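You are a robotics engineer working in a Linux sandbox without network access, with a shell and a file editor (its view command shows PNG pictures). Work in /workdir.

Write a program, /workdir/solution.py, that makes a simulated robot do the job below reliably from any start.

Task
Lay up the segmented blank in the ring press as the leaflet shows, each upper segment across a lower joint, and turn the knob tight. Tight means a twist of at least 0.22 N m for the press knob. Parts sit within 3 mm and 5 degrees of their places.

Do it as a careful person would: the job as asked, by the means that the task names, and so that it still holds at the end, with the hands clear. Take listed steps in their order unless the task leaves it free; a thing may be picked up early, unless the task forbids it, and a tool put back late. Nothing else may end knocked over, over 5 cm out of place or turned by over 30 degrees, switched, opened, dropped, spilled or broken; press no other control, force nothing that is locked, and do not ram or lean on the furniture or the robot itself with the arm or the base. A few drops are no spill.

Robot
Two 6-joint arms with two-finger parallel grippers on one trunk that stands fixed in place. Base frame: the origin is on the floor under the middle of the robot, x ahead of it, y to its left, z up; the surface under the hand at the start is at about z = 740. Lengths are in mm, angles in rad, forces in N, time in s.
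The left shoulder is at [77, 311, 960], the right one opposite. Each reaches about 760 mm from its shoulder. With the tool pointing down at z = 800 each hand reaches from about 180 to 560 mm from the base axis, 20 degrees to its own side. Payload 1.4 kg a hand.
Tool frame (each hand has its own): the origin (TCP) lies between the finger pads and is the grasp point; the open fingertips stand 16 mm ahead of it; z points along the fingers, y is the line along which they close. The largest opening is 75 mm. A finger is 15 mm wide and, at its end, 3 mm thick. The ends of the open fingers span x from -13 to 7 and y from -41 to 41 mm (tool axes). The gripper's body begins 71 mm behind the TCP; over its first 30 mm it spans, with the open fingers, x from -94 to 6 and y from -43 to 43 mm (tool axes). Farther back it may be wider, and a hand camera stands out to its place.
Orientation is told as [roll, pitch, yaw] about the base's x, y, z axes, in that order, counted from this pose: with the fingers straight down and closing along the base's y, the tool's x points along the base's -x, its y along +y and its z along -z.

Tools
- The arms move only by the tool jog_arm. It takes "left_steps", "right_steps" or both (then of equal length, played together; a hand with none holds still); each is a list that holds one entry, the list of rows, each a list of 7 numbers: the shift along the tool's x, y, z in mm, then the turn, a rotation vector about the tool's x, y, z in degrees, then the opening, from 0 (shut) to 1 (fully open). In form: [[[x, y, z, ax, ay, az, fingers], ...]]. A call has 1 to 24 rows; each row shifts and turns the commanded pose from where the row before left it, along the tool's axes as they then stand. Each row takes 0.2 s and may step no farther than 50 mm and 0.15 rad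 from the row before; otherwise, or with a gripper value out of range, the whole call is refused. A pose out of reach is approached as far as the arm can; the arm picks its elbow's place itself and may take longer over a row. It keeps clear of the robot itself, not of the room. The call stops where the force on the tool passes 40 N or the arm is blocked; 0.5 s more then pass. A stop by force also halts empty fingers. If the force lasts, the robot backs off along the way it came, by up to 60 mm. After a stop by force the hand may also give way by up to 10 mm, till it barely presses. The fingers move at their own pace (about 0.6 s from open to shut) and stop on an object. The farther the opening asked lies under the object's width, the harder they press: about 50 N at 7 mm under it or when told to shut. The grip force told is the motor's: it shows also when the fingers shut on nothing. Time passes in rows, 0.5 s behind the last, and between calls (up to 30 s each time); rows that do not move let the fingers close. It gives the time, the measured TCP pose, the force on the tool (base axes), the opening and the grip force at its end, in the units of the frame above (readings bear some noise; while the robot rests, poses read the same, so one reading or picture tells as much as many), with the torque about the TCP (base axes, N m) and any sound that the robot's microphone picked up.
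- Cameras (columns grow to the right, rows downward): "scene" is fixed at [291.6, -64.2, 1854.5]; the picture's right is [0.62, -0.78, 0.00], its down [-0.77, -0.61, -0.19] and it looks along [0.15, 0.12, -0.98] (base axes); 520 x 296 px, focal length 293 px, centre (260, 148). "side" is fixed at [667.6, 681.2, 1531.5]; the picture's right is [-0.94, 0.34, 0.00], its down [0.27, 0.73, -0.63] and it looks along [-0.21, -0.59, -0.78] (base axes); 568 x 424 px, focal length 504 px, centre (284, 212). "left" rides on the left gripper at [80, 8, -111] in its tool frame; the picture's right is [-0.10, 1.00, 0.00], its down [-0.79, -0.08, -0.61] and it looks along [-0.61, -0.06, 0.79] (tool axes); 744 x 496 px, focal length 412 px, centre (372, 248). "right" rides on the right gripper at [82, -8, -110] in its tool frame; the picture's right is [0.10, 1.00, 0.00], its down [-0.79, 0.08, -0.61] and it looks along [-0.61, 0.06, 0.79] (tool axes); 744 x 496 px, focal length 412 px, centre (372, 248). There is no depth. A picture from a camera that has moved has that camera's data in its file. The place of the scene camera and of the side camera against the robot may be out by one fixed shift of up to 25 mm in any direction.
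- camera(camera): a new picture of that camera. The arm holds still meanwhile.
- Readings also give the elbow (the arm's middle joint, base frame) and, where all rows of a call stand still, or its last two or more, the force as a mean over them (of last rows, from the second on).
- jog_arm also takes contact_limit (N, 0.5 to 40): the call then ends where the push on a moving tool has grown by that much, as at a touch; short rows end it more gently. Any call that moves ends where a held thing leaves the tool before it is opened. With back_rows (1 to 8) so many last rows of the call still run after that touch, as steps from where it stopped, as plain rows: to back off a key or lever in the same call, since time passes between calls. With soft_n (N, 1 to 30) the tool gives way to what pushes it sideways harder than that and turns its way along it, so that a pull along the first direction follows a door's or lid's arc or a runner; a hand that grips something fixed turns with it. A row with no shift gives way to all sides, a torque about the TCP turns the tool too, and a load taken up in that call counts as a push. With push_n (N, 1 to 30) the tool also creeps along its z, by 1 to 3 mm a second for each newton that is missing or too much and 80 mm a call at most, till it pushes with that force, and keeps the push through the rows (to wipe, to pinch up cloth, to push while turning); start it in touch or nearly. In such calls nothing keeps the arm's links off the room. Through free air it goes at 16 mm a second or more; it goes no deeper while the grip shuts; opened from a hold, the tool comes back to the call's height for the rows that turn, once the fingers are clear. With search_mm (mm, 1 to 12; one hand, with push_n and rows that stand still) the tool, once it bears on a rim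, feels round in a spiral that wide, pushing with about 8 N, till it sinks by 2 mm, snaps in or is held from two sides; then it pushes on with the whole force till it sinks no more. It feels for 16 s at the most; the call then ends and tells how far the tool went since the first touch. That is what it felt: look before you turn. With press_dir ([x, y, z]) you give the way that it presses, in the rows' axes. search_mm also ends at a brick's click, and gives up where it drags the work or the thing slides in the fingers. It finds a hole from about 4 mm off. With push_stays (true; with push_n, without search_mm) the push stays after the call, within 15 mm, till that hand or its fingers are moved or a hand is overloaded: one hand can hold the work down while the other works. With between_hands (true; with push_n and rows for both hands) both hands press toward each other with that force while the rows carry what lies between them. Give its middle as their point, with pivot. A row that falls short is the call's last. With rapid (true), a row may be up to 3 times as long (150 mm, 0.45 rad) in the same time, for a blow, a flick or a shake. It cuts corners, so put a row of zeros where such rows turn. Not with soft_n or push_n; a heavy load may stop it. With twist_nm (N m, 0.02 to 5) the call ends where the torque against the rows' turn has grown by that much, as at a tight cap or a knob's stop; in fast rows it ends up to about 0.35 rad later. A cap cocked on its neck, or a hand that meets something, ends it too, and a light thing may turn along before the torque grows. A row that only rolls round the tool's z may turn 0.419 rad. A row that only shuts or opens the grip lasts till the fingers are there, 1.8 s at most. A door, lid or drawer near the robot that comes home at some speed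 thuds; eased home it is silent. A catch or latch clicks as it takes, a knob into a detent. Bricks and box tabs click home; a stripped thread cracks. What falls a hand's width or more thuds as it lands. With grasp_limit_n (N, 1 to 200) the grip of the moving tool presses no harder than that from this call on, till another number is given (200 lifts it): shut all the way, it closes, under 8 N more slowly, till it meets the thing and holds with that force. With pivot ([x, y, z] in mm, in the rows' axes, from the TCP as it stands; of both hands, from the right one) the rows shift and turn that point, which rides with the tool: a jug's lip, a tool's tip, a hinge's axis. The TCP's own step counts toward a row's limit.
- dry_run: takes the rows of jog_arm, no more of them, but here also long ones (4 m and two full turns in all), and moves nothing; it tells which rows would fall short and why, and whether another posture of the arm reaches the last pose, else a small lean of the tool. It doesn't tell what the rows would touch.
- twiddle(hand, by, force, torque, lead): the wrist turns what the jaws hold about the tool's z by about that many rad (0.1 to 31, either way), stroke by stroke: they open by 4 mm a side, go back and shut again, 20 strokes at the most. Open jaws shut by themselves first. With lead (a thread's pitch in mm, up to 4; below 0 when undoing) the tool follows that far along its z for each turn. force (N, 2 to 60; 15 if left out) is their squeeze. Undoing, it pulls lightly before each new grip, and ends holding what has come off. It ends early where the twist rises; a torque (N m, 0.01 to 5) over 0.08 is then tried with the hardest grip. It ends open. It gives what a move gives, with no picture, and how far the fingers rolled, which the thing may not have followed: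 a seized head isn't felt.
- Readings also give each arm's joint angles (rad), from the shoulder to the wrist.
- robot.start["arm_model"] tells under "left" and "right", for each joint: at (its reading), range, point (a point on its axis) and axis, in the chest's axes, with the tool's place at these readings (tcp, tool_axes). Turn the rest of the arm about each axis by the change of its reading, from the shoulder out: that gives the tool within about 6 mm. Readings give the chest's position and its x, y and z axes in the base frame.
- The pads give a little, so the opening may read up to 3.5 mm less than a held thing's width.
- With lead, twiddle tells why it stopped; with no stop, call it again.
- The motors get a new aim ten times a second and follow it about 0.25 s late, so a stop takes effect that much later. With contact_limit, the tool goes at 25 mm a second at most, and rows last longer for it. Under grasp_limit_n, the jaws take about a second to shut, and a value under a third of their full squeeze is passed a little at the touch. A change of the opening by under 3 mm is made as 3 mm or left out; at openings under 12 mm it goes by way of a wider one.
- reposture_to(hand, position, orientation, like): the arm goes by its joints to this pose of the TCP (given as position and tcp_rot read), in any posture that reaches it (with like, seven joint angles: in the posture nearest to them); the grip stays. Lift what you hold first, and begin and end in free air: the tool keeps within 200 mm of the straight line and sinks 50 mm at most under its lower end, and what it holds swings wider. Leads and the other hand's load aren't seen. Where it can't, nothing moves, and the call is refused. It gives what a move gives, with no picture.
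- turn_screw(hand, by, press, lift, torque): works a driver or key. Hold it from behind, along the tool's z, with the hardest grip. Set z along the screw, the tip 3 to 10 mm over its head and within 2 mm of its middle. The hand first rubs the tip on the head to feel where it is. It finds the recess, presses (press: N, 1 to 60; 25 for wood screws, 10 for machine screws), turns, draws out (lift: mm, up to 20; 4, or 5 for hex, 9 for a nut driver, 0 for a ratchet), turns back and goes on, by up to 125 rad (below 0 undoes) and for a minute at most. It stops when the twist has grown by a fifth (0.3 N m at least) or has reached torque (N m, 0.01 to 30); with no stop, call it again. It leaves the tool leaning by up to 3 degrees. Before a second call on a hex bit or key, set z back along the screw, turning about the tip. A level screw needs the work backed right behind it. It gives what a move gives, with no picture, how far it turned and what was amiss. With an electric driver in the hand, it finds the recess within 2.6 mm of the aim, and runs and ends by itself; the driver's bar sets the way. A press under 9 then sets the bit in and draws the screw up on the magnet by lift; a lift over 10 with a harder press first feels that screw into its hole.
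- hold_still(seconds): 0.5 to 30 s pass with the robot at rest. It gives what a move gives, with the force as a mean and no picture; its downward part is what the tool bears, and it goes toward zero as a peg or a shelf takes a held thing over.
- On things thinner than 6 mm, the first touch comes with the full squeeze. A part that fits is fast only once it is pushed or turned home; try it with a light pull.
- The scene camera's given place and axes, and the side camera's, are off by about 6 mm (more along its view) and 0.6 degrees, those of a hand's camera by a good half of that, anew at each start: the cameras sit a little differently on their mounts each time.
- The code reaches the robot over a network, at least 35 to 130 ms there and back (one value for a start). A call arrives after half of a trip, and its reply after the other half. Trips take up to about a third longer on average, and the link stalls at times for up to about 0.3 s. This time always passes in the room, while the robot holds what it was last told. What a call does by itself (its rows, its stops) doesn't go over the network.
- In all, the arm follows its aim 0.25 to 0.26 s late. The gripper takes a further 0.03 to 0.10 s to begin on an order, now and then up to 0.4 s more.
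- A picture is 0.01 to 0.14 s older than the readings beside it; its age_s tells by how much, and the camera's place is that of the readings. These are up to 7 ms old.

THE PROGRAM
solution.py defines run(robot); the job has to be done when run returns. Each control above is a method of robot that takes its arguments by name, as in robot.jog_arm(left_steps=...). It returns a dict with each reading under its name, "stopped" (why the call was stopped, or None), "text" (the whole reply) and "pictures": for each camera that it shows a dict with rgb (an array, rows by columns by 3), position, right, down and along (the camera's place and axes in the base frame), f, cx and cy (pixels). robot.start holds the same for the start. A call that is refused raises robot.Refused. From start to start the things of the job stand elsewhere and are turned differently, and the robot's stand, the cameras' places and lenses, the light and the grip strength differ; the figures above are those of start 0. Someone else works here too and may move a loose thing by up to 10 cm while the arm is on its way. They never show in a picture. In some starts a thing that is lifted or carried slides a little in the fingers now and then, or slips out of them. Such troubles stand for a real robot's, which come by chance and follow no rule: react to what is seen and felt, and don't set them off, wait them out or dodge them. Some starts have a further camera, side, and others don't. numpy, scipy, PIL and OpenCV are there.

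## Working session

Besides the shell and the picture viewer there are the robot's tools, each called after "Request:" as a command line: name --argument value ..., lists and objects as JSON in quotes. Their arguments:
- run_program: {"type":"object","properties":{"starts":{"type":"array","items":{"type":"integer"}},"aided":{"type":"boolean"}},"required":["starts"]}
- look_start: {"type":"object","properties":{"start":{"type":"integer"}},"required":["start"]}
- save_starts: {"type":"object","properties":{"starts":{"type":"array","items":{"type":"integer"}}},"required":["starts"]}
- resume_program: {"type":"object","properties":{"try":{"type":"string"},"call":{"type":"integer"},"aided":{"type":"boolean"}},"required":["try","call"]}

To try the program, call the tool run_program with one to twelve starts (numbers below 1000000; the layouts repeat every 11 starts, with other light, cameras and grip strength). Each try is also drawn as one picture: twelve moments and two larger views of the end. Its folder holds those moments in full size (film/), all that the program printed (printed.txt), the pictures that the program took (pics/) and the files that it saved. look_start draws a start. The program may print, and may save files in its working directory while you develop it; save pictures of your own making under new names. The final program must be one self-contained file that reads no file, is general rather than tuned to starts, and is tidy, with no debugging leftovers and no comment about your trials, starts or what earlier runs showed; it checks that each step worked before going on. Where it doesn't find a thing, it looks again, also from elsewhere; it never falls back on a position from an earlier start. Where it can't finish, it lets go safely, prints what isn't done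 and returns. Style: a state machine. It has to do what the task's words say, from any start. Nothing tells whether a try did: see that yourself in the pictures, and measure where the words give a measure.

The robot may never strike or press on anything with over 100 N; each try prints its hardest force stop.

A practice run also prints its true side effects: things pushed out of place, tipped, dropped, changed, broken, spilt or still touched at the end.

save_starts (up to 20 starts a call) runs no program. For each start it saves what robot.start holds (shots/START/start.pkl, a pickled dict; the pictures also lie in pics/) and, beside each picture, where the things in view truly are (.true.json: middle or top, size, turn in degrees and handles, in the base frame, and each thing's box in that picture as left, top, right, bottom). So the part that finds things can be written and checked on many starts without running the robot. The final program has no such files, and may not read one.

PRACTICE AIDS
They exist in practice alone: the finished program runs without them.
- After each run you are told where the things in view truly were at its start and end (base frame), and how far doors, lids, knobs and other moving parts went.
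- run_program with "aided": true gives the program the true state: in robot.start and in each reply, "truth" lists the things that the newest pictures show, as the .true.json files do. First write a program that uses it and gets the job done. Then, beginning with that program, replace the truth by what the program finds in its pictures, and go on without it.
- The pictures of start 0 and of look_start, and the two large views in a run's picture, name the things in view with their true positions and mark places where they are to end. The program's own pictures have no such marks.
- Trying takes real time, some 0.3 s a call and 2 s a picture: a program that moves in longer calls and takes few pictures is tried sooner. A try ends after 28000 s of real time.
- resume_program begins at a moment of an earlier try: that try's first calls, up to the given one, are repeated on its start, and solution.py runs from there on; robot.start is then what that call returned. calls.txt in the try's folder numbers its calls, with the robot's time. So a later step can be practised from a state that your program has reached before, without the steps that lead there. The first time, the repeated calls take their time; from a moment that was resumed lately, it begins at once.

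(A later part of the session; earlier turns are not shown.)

```bash
cd /workdir; wc -l src/*.py; ls runs | tail -15
```

```text
   227 src/arm.py
   258 src/choose.py
    69 src/colour.py
    63 src/devarm.py
    34 src/grasp.py
   239 src/job.py
   160 src/kin.py
   123 src/plan.py
   368 src/scene.py
    97 src/shapes.py
   622 src/skills.py
   291 src/vis.py
  2551 total
019_start2
019_start3
019_start4
020_start1
021_start22
021_start23
021_start24
021_start25
021_start26
021_start27
021_start28
021_start29
021_start30
021_start31
021_start32
```

```bash
cd /workdir; cat src/skills.py
```

```text
# --------------------------------------------------------------------------- moving and looking

class Mover:
    """Takes the arms around the scene and finds things with their cameras."""
    PRESS_VIEWS = ((330, 0, 15, 0), (300, 35, 35, 20), (240, 0, 60, -30), (300, -35, 35, 30), (360, -15, 45, -35), (250, 15, 45, 0))

    def __init__(self, robot):
        self.scene = Scene(robot)
        self.arms = self.scene.arms
        self.busy = list(self.arms)
        self.random = np.random.default_rng(0)

    def room(self, arm):
        other = self.scene.other(arm)
        return Room(self.scene, arm, [other.held], whole_hand(other.side, other.T, other.width))

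    def move(self, arm, q, opening=None):
        """Takes the arm to the joints by a free way."""
        if arm.ease(q) < 0.5:
            raise Trouble(f"the {arm.name} arm does not reach that far")
        if arm not in self.busy:
            self.busy.append(arm)
        load = None if arm.held is None else apply(arm.in_hand, arm.held.shape.dots)
        arm.follow(self.room(arm).way(q, max(arm.width, opening or 0.0), load), opening=opening, corners=True)

    def travel(self, arm, T, opening=None):
        """Takes the tool to the pose, the other arm having made room."""
        self.park(self.scene.other(arm))
        self.move(arm, arm.kin.inverse(T), opening)
        arm.regain()

    def withdraw(self, arm):
        arm.follow(Room(self.scene, arm).way_out(arm.width), 14)

    def clear(self, arm):
        """Lets go of anything that the hand does not carry, and takes it up out of the work."""
        if arm.held is None and arm.opening == 0 and arm.width > 3:
            arm.grip(arm.width + SPARE)
        if arm in self.busy and arm.T[2, 3] < MAT_Z + ROD_TOP + 30:
            self.withdraw(arm)

    def park(self, arm):
        if arm in self.busy:
            self.move(arm, arm.kin.inverse(tool_pose((290, 470 * arm.side, 950), 35 * arm.side, 10)))
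            self.busy.remove(arm)

    def nearest_arm(self, spot):
        free = [arm for arm in self.arms if arm.held is None]
        return min(free, key=lambda arm: norm(spot - arm.kin.base))

    def look_at(self, arm, spot, distance, turn=0.0, steepest=15, spin=0.0, opening=0.0, alone=True):
        """A view of the spot, or None if the arm cannot get one."""
        if alone:
            self.park(self.scene.other(arm))
        q = self.room(arm).viewpoint(spot, distance, turn, steepest, spin, opening)
        if q is None:
            return None
        self.move(arm, q)
        if arm.opening != opening:
            arm.grip(opening)
        return self.scene.look(arm)

    def calibrate(self):
        """Finds the press, and the errors of both arms from how they see it; tells whether all views agree."""
        scene, sightings = self.scene, []

        def sight(arm, view):
            fit = scene.sight_press(view) if view is not None else Fit(None)
            if fit.quality > 0.7:
                sightings.append((arm, arm.joints, inv(view.T) @ squared_up(fit.T)))
                scene.press = Thing(RING_PRESS, calibrate(self.arms, sightings)[0])
                if scene.first_sighting is None:
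                    scene.first_sighting, scene.home = sightings[0], scene.press.T

        first_y = 60 if scene.press is None else scene.press.p[1]
        for distance, y in itertools.product((380, 320), (first_y, 220, -120, -260, 340)):
            spot = np.array([570, y, MAT_Z])
            if not sightings:
                sight(self.nearest_arm(spot), self.look_at(self.nearest_arm(spot), spot, distance))
        if not sightings:
            return False
        first = sightings[0][0]
        for arm, views in ((first, self.PRESS_VIEWS[:-1]), (scene.other(first), self.PRESS_VIEWS), (first, self.PRESS_VIEWS[-1:])):
            for view in views:
                sight(arm, self.look_at(arm, scene.press.p + 20 * UP, *view))
        misses = calibrate(self.arms, sightings)[1]
        arm, joints, seen = scene.first_sighting
        home = arm.kin.forward(joints + arm.bend(joints)) @ arm.mount @ seen
        scene.given = scene.press.T
        scene.home = scene.given if norm((home - scene.given)[:2, 3]) < 10 else shift((*home[:2, 3], MAT_Z))
        LOG("CAL", len(sightings), misses.max(), scene.press.p, (scene.home - scene.given)[:2, 3])
        return misses.max() < 6 and all(sum(s[0] is arm for s in sightings) >= 3 for arm in self.arms)

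    def survey(self):
        scene = self.scene
        for arm in sorted(self.arms, key=lambda arm: arm not in self.busy):
            ys = [y for y in scene.home[1, 3] + np.array([-360, -130, 130, 360]) if self.nearest_arm(np.array([500, y, MAT_Z])) is arm]
            for x, y in [(660, y) for y in ys] + [(370, y) for y in ys[::-1]]:
                view = self.look_at(arm, np.array([x, y, MAT_Z]), 340)
                if view is not None:
                    scene.take_stock(view)

    def look_over(self, spot, forget=0.0, vary=0.0):
        """Takes stock of the things around the spot, afresh of those within forget (mm); vary picks another view."""
        scene, arm = self.scene, self.nearest_arm(spot)
        turn, steepest, spin = vary * self.random.uniform((-30, -10, -20), (30, 20, 20))
        view = (self.look_at(arm, spot, 265, turn, 25 + int(steepest), spin) or self.look_at(arm, spot, 320)
                or self.look_at(arm, spot, 400))
        if view is not None:
            stale = [t for t in scene.loose if norm((t.p - spot)[:2]) < forget]
            scene.forget(stale)
            scene.take_stock(view, thorough=True)
            for old, new in itertools.product(stale, scene.loose):
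                if old.kind is new.kind and norm(old.p - new.p) < 45:
                    new.failures = max(new.failures, old.failures)

    def look_over_press(self, arm):
        """Finds the press from afar, and takes stock of what lies on it and around it."""
        scene, other = self.scene, self.scene.other(arm)
        turn, steepest = self.random.uniform((-25, 20), (25, 45))
        for eye, view in itertools.product((arm, other), ((290, turn, int(steepest)), (330, 0, 25), (400, 25, 35))):
            view = self.look_at(eye, scene.press.p + 25 * UP, *view, opening=Arm.OPEN)
            if view is not None and self.sees_press(view, 12):
                return scene.take_stock(view, thorough=True)
        raise Trouble("the press is not to be seen")

    def sees_press(self, view, reach=6):
        """Corrects the pose of the press, which is sought farther off if it is not within reach (mm)."""
        scene, press = self.scene, self.scene.press
        fit = search(view, PRESS, [press.T], int(reach * view.scale_at(press.p)), (reach, reach, 3, 1.5, 1.5, 4), scene.bodies(press))
        if fit.quality < 0.6:
            LOG("press?", fit.quality)
            fit = max(fit, scene.sight_press(view), key=lambda fit: fit.quality)
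        LOG("press", view, press, fit)
        if fit.quality < 0.55 or tilt_of(fit.T) > 5 * DEG:
            return False
        scene.move_press(squared_up(fit.T, yaw_of(press.T)))
        return True

    def refit(self, view, thing, reach):
        """Corrects the pose of a thing that lies within reach (mm) of where it was."""
        if thing is self.scene.press:
            if not self.sees_press(view, reach):
                raise Trouble("the press is not where it was")
            return
        ray = unit(thing.p - view.eye)
        guesses = [shift(ray * depth) @ turned(thing.T, turn) for turn in (0, -6, 6) for depth in (0, -5, 5)]
        fit = search(view, thing.shape, guesses, int(reach * view.scale_at(thing.p)), (reach, reach, 4, 6, 6, 10),
                     self.scene.bodies(thing), keep=5)
        LOG("refit", view, thing, fit)
        if fit.quality < 0.5:
            raise Trouble(f"the {thing.kind.name} is not where it was")
        thing.T = fit.T

    def sight_held(self, arm, view, first=False):
        """Finds the held thing in the hand, where it may have slid and turned since it was last seen."""
        thing = arm.held
        thing.T = arm.T @ arm.in_hand
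        shape, others, axes = HELD_SEGMENT if thing.shape is SEGMENT else thing.shape, self.scene.bodies(thing), arm.T[:3, :3]

        def sought(swings, depths, reach):
            ray, pixels = unit(thing.p - view.eye), int(reach * view.scale_at(thing.p))
            guesses = [arm.T @ pose(about(1, swing * DEG)) @ arm.in_hand for swing in swings]
            guesses += [shift(ray * depth) @ thing.T for depth in depths]
            fits = [search(view, shape, [guess], pixels, (reach, 1.0, reach, 2, 8, 2), others, axes) for guess in guesses]
            return max(fits, key=lambda fit: fit.quality - 0.02 * ((fit.T - thing.T)[:3, 3] @ axes[:, 1]) ** 2)

        fit = refine(view, shape, thing.T, (1.5, 0.5, 1.5, 1, 2, 1), others, axes, reaches=(2.2, 1.6, 1.6, 1.6))
        afresh = sought((0, -3, 3), (-2.5, 2.5), 6)
        if afresh.quality > fit.quality + (0.0 if first else 0.1):
            fit = afresh
        if fit.quality < 0.55:
            wider = sought((0, -8, 8, -16, 16, -25, 25), (-6, 6), 12)
            fit = wider if wider.quality > fit.quality + 0.05 else fit
        LOG("held", view, thing, fit)
        if fit.quality < 0.4:
            raise Trouble(f"the {thing.kind.name} is not in the hand as it should be")
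        thing.T, arm.in_hand = fit.T, inv(arm.T) @ fit.T


# --------------------------------------------------------------------------- handling loose things

class Handler(Mover):
    """Picks things up, puts them down and slides them over the table."""

    def reach_down(self, arm, thing, G, opening):
        """Brings the open fingers around the thing, to the pose G in the frame of its stance."""
        grasps = thing.grasps
        self.travel(arm, lifted(thing.stance @ G, LIFT), opening)
        for _ in range(3):
            self.refit(self.scene.look(arm), thing, 16)
            if thing.grasps is not grasps:
                raise Trouble(f"the {thing.kind.name} does not lie as it seemed to")
            if norm((thing.stance @ G - arm.T)[:2, 3]) < 7:
                break
            arm.line(lifted(thing.stance @ G, LIFT - 4))
        goal = thing.stance @ G
        arm.line(lifted(goal, 2.5))
        arm.settle(goal, arm.weights(WORLD, (2.5, 2.5, 1.5, 3, 3, 3)))
        LOG("at grasp", difference(goal, arm.T))

    def pick(self, arm, thing, g):
        """Takes the thing with its grasp number g and lifts it."""
        G, width = thing.grasps.T[g], thing.grasps.width[g]
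        self.reach_down(arm, thing, G, width + SPARE)
        arm.grip(0.0)
        LOG("width", arm.width)
        if abs(arm.width + 1.0 - width) > 3.5:
            raise Trouble(f"the fingers missed the {thing.kind.name}")
        arm.held, thing.seat = thing, None
        arm.in_hand = inv(nudged(G, difference(thing.stance @ G, arm.T) * [1, 0, 1, 0, 1, 0])) @ thing.in_stance
        arm.line(lifted(arm.T, LIFT - 2), 14)
        self.sight_held(arm, self.scene.look(arm), first=True)

    def let_go(self, arm, spare=SPARE):
        thing, arm.held = arm.held, None
        thing.T = arm.T @ arm.in_hand
        arm.grip(arm.width + spare)

    def put_down(self, arm, goal, T):
        """Sets the held thing down on the table, with the tool at the goal and the thing near the pose T."""
        scene, thing = self.scene, arm.held
        self.travel(arm, lifted(goal, LIFT))
        self.sight_held(arm, scene.look(arm))
        arm.line(lifted(goal, -1.0 - min(scene.hover(thing.shape, goal @ arm.in_hand), 2.0)))
        self.let_go(arm)
        thing.T = pose(T[:3, :3], (*thing.p[:2], T[2, 3]))
        self.withdraw(arm)
        self.refit(scene.look(arm), thing, 8)

    def tip_over(self, arm, goal, way):
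        """Stands the held segment on an edge, leaning to its flat side, and draws the fingers the given way from under it."""
        scene, thing = self.scene, arm.held
        self.travel(arm, lifted(goal, LIFT))
        self.sight_held(arm, scene.look(arm))
        goal = lifted(goal, -min(scene.hover(thing.shape, goal @ arm.in_hand), 3.0))
        arm.line(lifted(goal, 2), 8)
        arm.land(goal[2, 3] - 0.5, 3)
        LOG("tipping", scene.hover(thing.shape, arm.T @ arm.in_hand), tilt_of(arm.T @ arm.in_hand) / DEG)
        self.let_go(arm, TIPPING_SPARE)
        arm.line(shift(30 * way) @ arm.T, 6)
        self.withdraw(arm)

    def set_aside(self, arm):
        """Sets the held thing down as it is turned, on the freest spot of the table within reach."""
        scene, thing = self.scene, arm.held
        tools = shift(scene.spots - (arm.T @ arm.in_hand)[:3, 3]) @ arm.T
        tools = shift(-np.outer(scene.hover(thing.shape, tools @ arm.in_hand), UP)) @ tools
        room = Room(scene, arm)
        free = room.reach(tools) * scene.may_lie(scene.spots) * room.gaps(scene.spots + 12 * UP)
        goal = tools[(free + 0.01 * room.reach(tools)).argmax()]
        self.put_down(arm, goal, goal @ arm.in_hand)

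    def rake(self, thing, arm, T, stroke):
        """Sets the shut fingers behind the thing at the pose T and draws them along the stroke."""
        before = thing.p
        self.travel(arm, lifted(T, 26), 0.0)
        self.refit(self.scene.look(arm), thing, 16)
        T = shift(thing.p - before) @ T
        arm.line(T, 7)
        arm.settle(T, arm.weights(WORLD, (3, 3, 2, 4, 4, 4)), 2)
        path = [(0.3, 0.0), (0.65, 0.0), (1.0, 0.0), (0.93, 3.0), (0.9, LIFT)]
        arm.trace([shift(share * stroke + height * UP) @ T for share, height in path], 6)
        arm.regain()
        thing.T = shift(stroke - 12 * unit(stroke)) @ thing.T

    def draw_press(self, arm, g, goal):
        """Slides the press by its rod to the goal."""
        scene, G = self.scene, ROD_GRASPS.T[g]
        self.reach_down(arm, scene.press, G, 30.0)
        arm.grip(0.0)
        LOG("width", arm.width)
        if not 3 < arm.width < 11:
            raise Trouble("the fingers missed the rod")
        hold, aim = inv(scene.press.T) @ arm.T, goal
        for _ in range(5):
            arm.line(aim @ hold, 6)
            guess = arm.T @ inv(hold)
            scene.move_press(pose(about(2, yaw_of(guess)), (*guess[:2, 3], MAT_Z)))
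            self.refit(scene.look(arm), scene.press, 14)
            miss = difference(scene.press.T, goal)
            LOG("DRAWN", miss)
            if norm(miss[:2]) < 6 and abs(miss[5]) < 3 * DEG:
                break
            hold = inv(scene.press.T) @ arm.T
            aim = nudged(goal, 0.3 * miss * [1, 1, 0, 0, 0, 1])
        arm.grip(30.0)
        self.refit(scene.look(arm), scene.press, 8)
        self.withdraw(arm)


# --------------------------------------------------------------------------- building up in the press

class Worker(Handler):
    """Lays the parts in the press and turns the knob."""
    TWIST, MOST_STROKES = 0.3, 36

    def tool_for(self, arm, T):
        """The pose of the tool that puts the held thing at the pose T in the press's frame."""
< truncated lines 302-342 >
...hts((scene.press.T @ T)[:3, :3], (2.0, 0.5, 2.5, 2.5, 4.0, 1.1))
            LOG("draw in", (weights @ arm.twist(arm.T, goal)).round(1).tolist())
            if np.abs(weights @ arm.twist(arm.T, goal)).max() < 1.15 or not left:
                break
            arm.settle(goal, weights)
            self.refit(scene.look(arm), scene.press, 6)
        arm.grip(WIDE - 1.0)
        LOG("width", arm.width)
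        arm.grip(WIDE + SPARE - 2)

    def between_neighbours(self, seat):
        """How far along the ring and outwards from an upper seat a segment has some play between its neighbours."""
        scene = self.scene
        neighbours = [t.body for t in scene.laid if seat.adjoins(t.seat)]

        def merit(place):
            play = scene.gap(SEGMENT, scene.press.T @ seat.near(*place), neighbours)
            return min(play, 0.8) - 0.1 * math.hypot(place[0], place[1] - 0.6) ** 2

        return max(itertools.product(np.arange(-3, 4) * 0.3, np.arange(2, 6) * 0.3), key=merit)

    def fit_laid(self, view, thing):
        """The best fit of a segment in or on its seat, and whether it lies flat there."""
        seat, press, others = thing.seat, self.scene.press.T, self.scene.bodies(thing)
        places = [press @ seat.near(along, 0.5 * seat.layer) for along in (0, -2, 2)]
        spread = (2, 2, 0.3, 0.3, 0.3, 3) if seat.layer else (1, 0.6, 0.3, 0.3, 0.3, 1)
        flat = search(view, SEGMENT, places, 4 + 3 * seat.layer, spread, others, places[0][:3, :3])
        leans = ((1.5, 3, 14, 0), (-1.5, 3, -14, 0), (0, 2.5, 0, -6), (0, 2.5, 0, 6), (2, 5.6, 0, 0))
        if seat.layer:
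            leans = ((-5, 0, 0, 0), (6, 0, 0, 0), (2, 6, 0, 14), (2, 6, 0, -14))
        fits = [search(view, SEGMENT, [press @ seat.near(0, *lean)], 7, (3, 3, 3, 6, 6, 3), others) for lean in leans]
        fit = max(fits, key=lambda fit: fit.quality)
        LOG("fits", flat.quality, difference(press @ seat.T, flat.T), fit.quality, difference(press @ seat.T, fit.T))
        fit = flat if flat.quality > fit.quality - 0.06 else fit
        LOG("laid", view, thing, fit)
        offset = difference(press @ seat.T, fit.T)
        return fit, offset, fit.quality > 0.33 and offset[2] < 3.6 and norm(offset[3:5]) < 7.5 * DEG

    def lay_segment(self, arm, seat):
        """Lays the held segment in its seat; it comes down outside its neighbours and goes in from there."""
        scene, thing = self.scene, arm.held
        up = 5.5 if seat.layer else 9.0
        aside = 6.5 if any(seat.adjoins(t.seat) for t in scene.laid) else 0.0
        self.travel(arm, self.tool_for(arm, seat.near(out=aside, up=LIFT + 3)))
        self.sight_over_press(arm, 12)
        if not Room(scene, arm).space(self.tool_for(arm, seat.near(up=up)), arm.width + SPARE - 4):
            raise Trouble(f"the {thing.kind.name} is held in a way that leaves the hand no room")
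        for attempt in range(2):
            above = self.tool_for(arm, seat.near(out=aside, up=LIFT))
            if attempt or norm((above - arm.T)[:3, 3]) > 12:
                arm.line(above)
            if aside:
                arm.settle(above, arm.weights((scene.press.T @ seat.T)[:3, :3], (1.5, 3, 6, 3, 3, 2)))
            goal = self.tool_for(arm, seat.near(out=aside, up=up + 2))
            arm.line(goal, 8)
            if (arm.T - goal)[2, 3] < 7.5:
                break
        else:
            raise Trouble(f"something is in the way of the {thing.kind.name}")
        if seat.layer:
            along, out = self.between_neighbours(seat)
            self.touch_down(arm, seat.near(along, 5.0 if aside else out))
            miss = difference(scene.press.T @ seat.near(along, out), thing.T)
            self.let_go(arm)
            if abs(miss[1]) > 0.8 or abs(miss[5]) > 1.6 * DEG:
                self.draw_in(arm, seat.near(along, out))
        else:
            self.hold_at(arm, seat.near(up=up), (0.8, 0.65, 2.0, 2.5, 1.5, 1.3), self.sight_over_press)
            LOG("rel", difference(scene.press.T @ seat.T, thing.T))
            self.let_go(arm)
        thing.seat, thing.T = seat, scene.press.T @ seat.T
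        view = scene.look(arm)
        self.refit(view, scene.press, 6)
        fit, offset, flat = self.fit_laid(view, thing)
        LOG("LAID", thing.kind.name[:3], SEATS.index(seat), offset, flat)
        thing.T = fit.T
        if not flat or norm(offset[:2]) > 3.0:
            thing.seat, thing.failures = None, thing.failures + 1
        self.withdraw(arm)

    def inspect(self, layer):
        """Looks at a layer with both cameras and frees the seats whose segments do not sit; tells whether all do."""
        scene = self.scene
        sightings = {thing: [] for thing in scene.laid if thing.seat.layer == layer}
        for arm in sorted(self.arms, key=lambda arm: arm not in self.busy):
            view = self.look_at(arm, scene.press.p + 30 * UP, 245, steepest=20, opening=Arm.OPEN)
            if view is not None and self.sees_press(view, 12):
                for thing, seen in sightings.items():
                    seen.append(self.fit_laid(view, thing))
        for thing, seen in sightings.items():
            if not seen:
                raise Trouble("the press is not to be seen")
            weights = np.array([(fit.quality * fit.seen + 0.01) ** 3 for fit, _, _ in seen])
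            offsets, flats = (np.array([sighting[i] for sighting in seen]) for i in (1, 2))
            offset = np.average(offsets, 0, weights * np.where(flats, 1.0, 0.3))
            LOG("insp", SEATS.index(thing.seat), *[x for s in seen for x in (s[0].quality, s[0].seen, s[1])])
            thing.T = nudged(scene.press.T @ thing.seat.T, offset)
            allowed = min(2.1 + 0.2 * thing.failures, 2.5) if layer and len(sightings) < 8 else 2.5
            if weights @ flats < 0.25 * weights.sum() or norm(offset[:2]) > allowed or abs(offset[5]) > 3.5 * DEG:
                LOG("UNSEATED", SEATS.index(thing.seat), offset)
                thing.seat, thing.failures = None, thing.failures + 1
        return all(thing.seat for thing in sightings)

    def sight_from_aside(self, arm):
        """Places the press against the held thing as the other arm's camera sees the two."""
        scene, thing = self.scene, arm.held
        view = scene.look(scene.other(arm))
        thing.T = expected = arm.T @ arm.in_hand
        guesses = [shift(unit(thing.p - view.eye) * depth) @ expected for depth in (0, -6, 6, -12, 12)]
        fit = search(view, thing.shape, guesses, int(16 * view.scale_at(thing.p)), (12, 12, 8, 4, 4, 0.1), keep=5)
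        LOG("held", view, thing, fit)
        if fit.quality < 0.5:
            raise Trouble(f"the {thing.kind.name} is not to be seen over the rod")
        thing.T = fit.T
        scene.move_press(fit.T @ inv(expected) @ scene.press.T)
        self.refit(view, scene.press, 16)
        scene.move_press(expected @ inv(fit.T) @ scene.press.T)
        thing.T = expected

    def watch(self, arm):
        """Has the other arm look at the rod from its side."""
        watcher = self.scene.other(arm)
        for view in ((290, 0, 45), (320, 0, 40), (290, 20 * watcher.side, 45), (370, 0, 45)):
            if self.look_at(watcher, self.scene.press.p + 60 * UP, *view, alone=False) is not None:
                return
        raise Trouble(f"the {watcher.name} camera gets no view of the rod")

    def lay_plate(self, arm, seat, turn):
        """Threads the held plate on the rod and lowers it on the ring."""
        scene, thing = self.scene, arm.held

        def at(up):
            return turned(seat.near(up=up), turn)

        def height():
            return difference(scene.press.T @ seat.T, thing.T)[2]

        self.travel(arm, self.tool_for(arm, at(seat.travel + 22)))
        self.sight_held(arm, scene.look(arm))
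        self.watch(arm)
        self.sight_from_aside(arm)
        for _ in range(7):
            arm.line(self.tool_for(arm, at(seat.travel + 5)), 6)
            self.hold_at(arm, at(seat.travel + 3), (0.6, 0.6, 1.6, 1.2, 1.2, 20), self.sight_from_aside)
            arm.line(self.tool_for(arm, at(seat.travel - 12)), 4)
            self.sight_from_aside(arm)
            LOG("PLATE", difference(scene.press.T @ at(seat.travel), thing.T))
            if height() < seat.travel - 3.5:
                break
        else:
            raise Trouble("the plate does not go on the rod")
        for over in (0, 3, 7, 12):
            before = height()
            arm.line(self.tool_for(arm, at(-over)), 5)
            self.sight_from_aside(arm)
            LOG("PLATE", difference(scene.press.T @ at(0), thing.T))
            if height() < 1.5 or before - 1.0 < height() < 4.0:
                break
        self.let_go(arm)
        thing.seat, thing.T = seat, scene.press.T @ at(0)
        self.withdraw(arm)
        view = scene.look(scene.other(arm))
        self.refit(view, scene.press, 16)
        self.refit(view, thing, 6)
        LOG("LAID plate", difference(scene.press.T @ at(0), thing.T))
        if height() > 3.5 or tilt_of(thing.T) > 4 * DEG:
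            thing.seat = None
            raise Trouble("the plate does not lie flat on the ring")
        thing.T = pose(about(2, yaw_of(thing.T)), thing.p)

    def sight_over_plate(self, arm, reach=6):
        """Finds the plate's hub, and with it the rod, and the knob if it is held, with the hand's own camera."""
        scene = self.scene
        view, plate = scene.look(arm), scene.the(TOP_PLATE)
        if arm.held is not None:
            self.sight_held(arm, view)
        guesses = [shift(unit(plate.p - view.eye) * depth) @ plate.T for depth in reach * np.array([0, -0.5, 0.5, -1, 1])]
        others = scene.bodies(plate, *(t for t in scene.laid if t.shape is SEGMENT))
        fit = search(view, PLATE, guesses, int(reach * view.scale_at(plate.p)), (reach, reach, 4, 1, 1, 0.1), others, keep=5)
        LOG("plate", view, plate, fit)
        if fit.quality < 0.45:
            raise Trouble("the plate is not where it was")
        scene.move_press(shift(apply(fit.T, PLATE_TOP * UP) - apply(plate.T, PLATE_TOP * UP)) @ scene.press.T)
        return view

    def turn_knob(self, arm, degrees, drift, step):
        """Turns the gripped knob clockwise about the rod, aiming to drift meanwhile; tells whether the twist rose."""
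        knob, before = self.scene.the(STAR_KNOB), arm.T
        shares = np.linspace(0, 1, int(degrees / 8) + 2)[1:]
        shifts = np.outer(shares, drift - degrees * PITCH / 360 * UP)
        poses = pose(about(2, -shares * degrees * DEG), knob.p + shifts) @ shift(-knob.p) @ before
        try:
            arm.trace(poses, step, twist_nm=self.TWIST)
        except Stopped as stop:
            LOG("TWIST", stop, arm.moment * 100)
            if "torque" not in str(stop):
                raise
            return True
        finally:
            knob.T = rigid(arm.T @ inv(before) @ knob.T)
        return False

    def start_knob(self, arm, seat, start, length):
        """Sets the held knob on the rod's end and gives it a first turn, which a light pull has to prove."""
        scene, knob = self.scene, arm.held

        def at(up):
            return turned(seat.near(up=seat.travel + up), start)

        def height():
            self.sight_over_plate(arm)
            LOG("KNOB", difference(scene.press.T @ at(0), knob.T))
            return difference(scene.press.T @ at(0), knob.T)[2]

        self.travel(arm, self.tool_for(arm, at(22)))
        self.sight_over_plate(arm, 12)
        for _ in range(5):
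            arm.line(self.tool_for(arm, at(9)), 6)
            self.hold_at(arm, at(4), (0.7, 0.7, 1.8, 1.5, 1.5, 8), self.sight_over_plate)
            arm.line(self.tool_for(arm, at(-5)), 3)
            height()
            self.turn_knob(arm, min(length, 60), -4 * UP, 25)
            low, T = height(), arm.T
            arm.line(lifted(T, 6), 3)
            if height() < min(low + 1.5, 2.0):
                arm.line(T, 3)
                self.let_go(arm)
                knob.seat = seat
                return self.withdraw(arm)
            arm.line(lifted(arm.T, 6))
        raise Trouble("the knob does not take the thread")

    def sight_knob(self, arm):
        """Finds the knob on the rod; returns its offset from its seat on the hub."""
        scene, knob = self.scene, self.scene.the(STAR_KNOB)
        view = self.sight_over_plate(arm, 10)
        place = scene.press.T @ knob.seat.T
        level = pose(about(2, yaw_of(knob.T)), (*place[:2, 3], knob.p[2]))
        fit = search(view, KNOB, list(turned(level, (0, -15, 15, 30))), 8, (1.5, 1.5, 3, 1, 1, 15), scene.bodies(knob), keep=4)
        LOG("knob", view, knob, fit)
        if fit.quality < 0.4:
            raise Trouble("the knob is not on the rod")
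        knob.T = pose(about(2, yaw_of(fit.T)), fit.T[:3, 3])
        return difference(place, knob.T)

    def tighten(self, arm, G, start, length):
        """Turns the knob stroke by stroke; tells whether it is down on the hub and has twice stopped the hand."""
        scene, knob = self.scene, self.scene.the(STAR_KNOB)
        LOG("STROKES", arm.name, round(tilt_of(G) / DEG), start, length)

        def tool(turn, up=0.0):
            return pose(about(2, yaw_of(scene.press.T) + turn * DEG), knob.p + up * UP) @ G

        self.travel(arm, tool(start, 25), KNOB_OPENING)
        self.sight_knob(arm)
        arm.line(tool(start))
        home, bias, stops = knob.p, -2.0 * UP, 0
        for _ in range(self.MOST_STROKES):
            offset = self.sight_knob(arm)
            turn = start - (start + 12 - offset[5] / DEG) % 60 + 12
            if abs(turn - start) > 14:
                arm.line(tool(turn))
            arm.settle(tool(turn), arm.weights(WORLD, (2, 2, 2.2, 4, 4, 5)), 2)
            arm.grip(0.0)
            if not 32 < arm.width < 43:
                raise Trouble("the fingers missed the knob")
            before, degrees = knob.T, 30.0 if stops else max(turn - start + length, 20.0)
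            homeward = np.clip(0.5 * (home - knob.p), -4, 4) * (1, 1, 0)
            stopped = self.turn_knob(arm, degrees, (bias + homeward) * degrees / length, 9 if stops else 36)
            done, moved = -wrap(yaw_of(knob.T) - yaw_of(before)) / DEG, (knob.T - before)[:3, 3]
            LOG("STROKE", offset, round(turn - start), arm.width, round(done), moved, bias, scene.press.p[:2], arm.moment * 100)
            scene.move_press(shift(moved * (1, 1, 0)) @ scene.press.T)
            knob.T = pose(about(2, yaw_of(knob.T)), before[:3, 3] + moved * (1, 1, 0) - done * PITCH / 360 * UP)
            if done > 0.7 * length:
                bias = np.clip(bias + 0.6 * np.r_[(homeward - moved)[:2], -max(moved[2], 0.0)], -9, 9)
            arm.grip(KNOB_OPENING)
            stops = stops + 1 if stopped and done < 15 else int(stopped)
            if stops >= 2 and offset[2] < 3.0:
                return True
            arm.trace([tool(t) for t in np.linspace(turn - done, start, 12)[1:]], 48)
        return False
```

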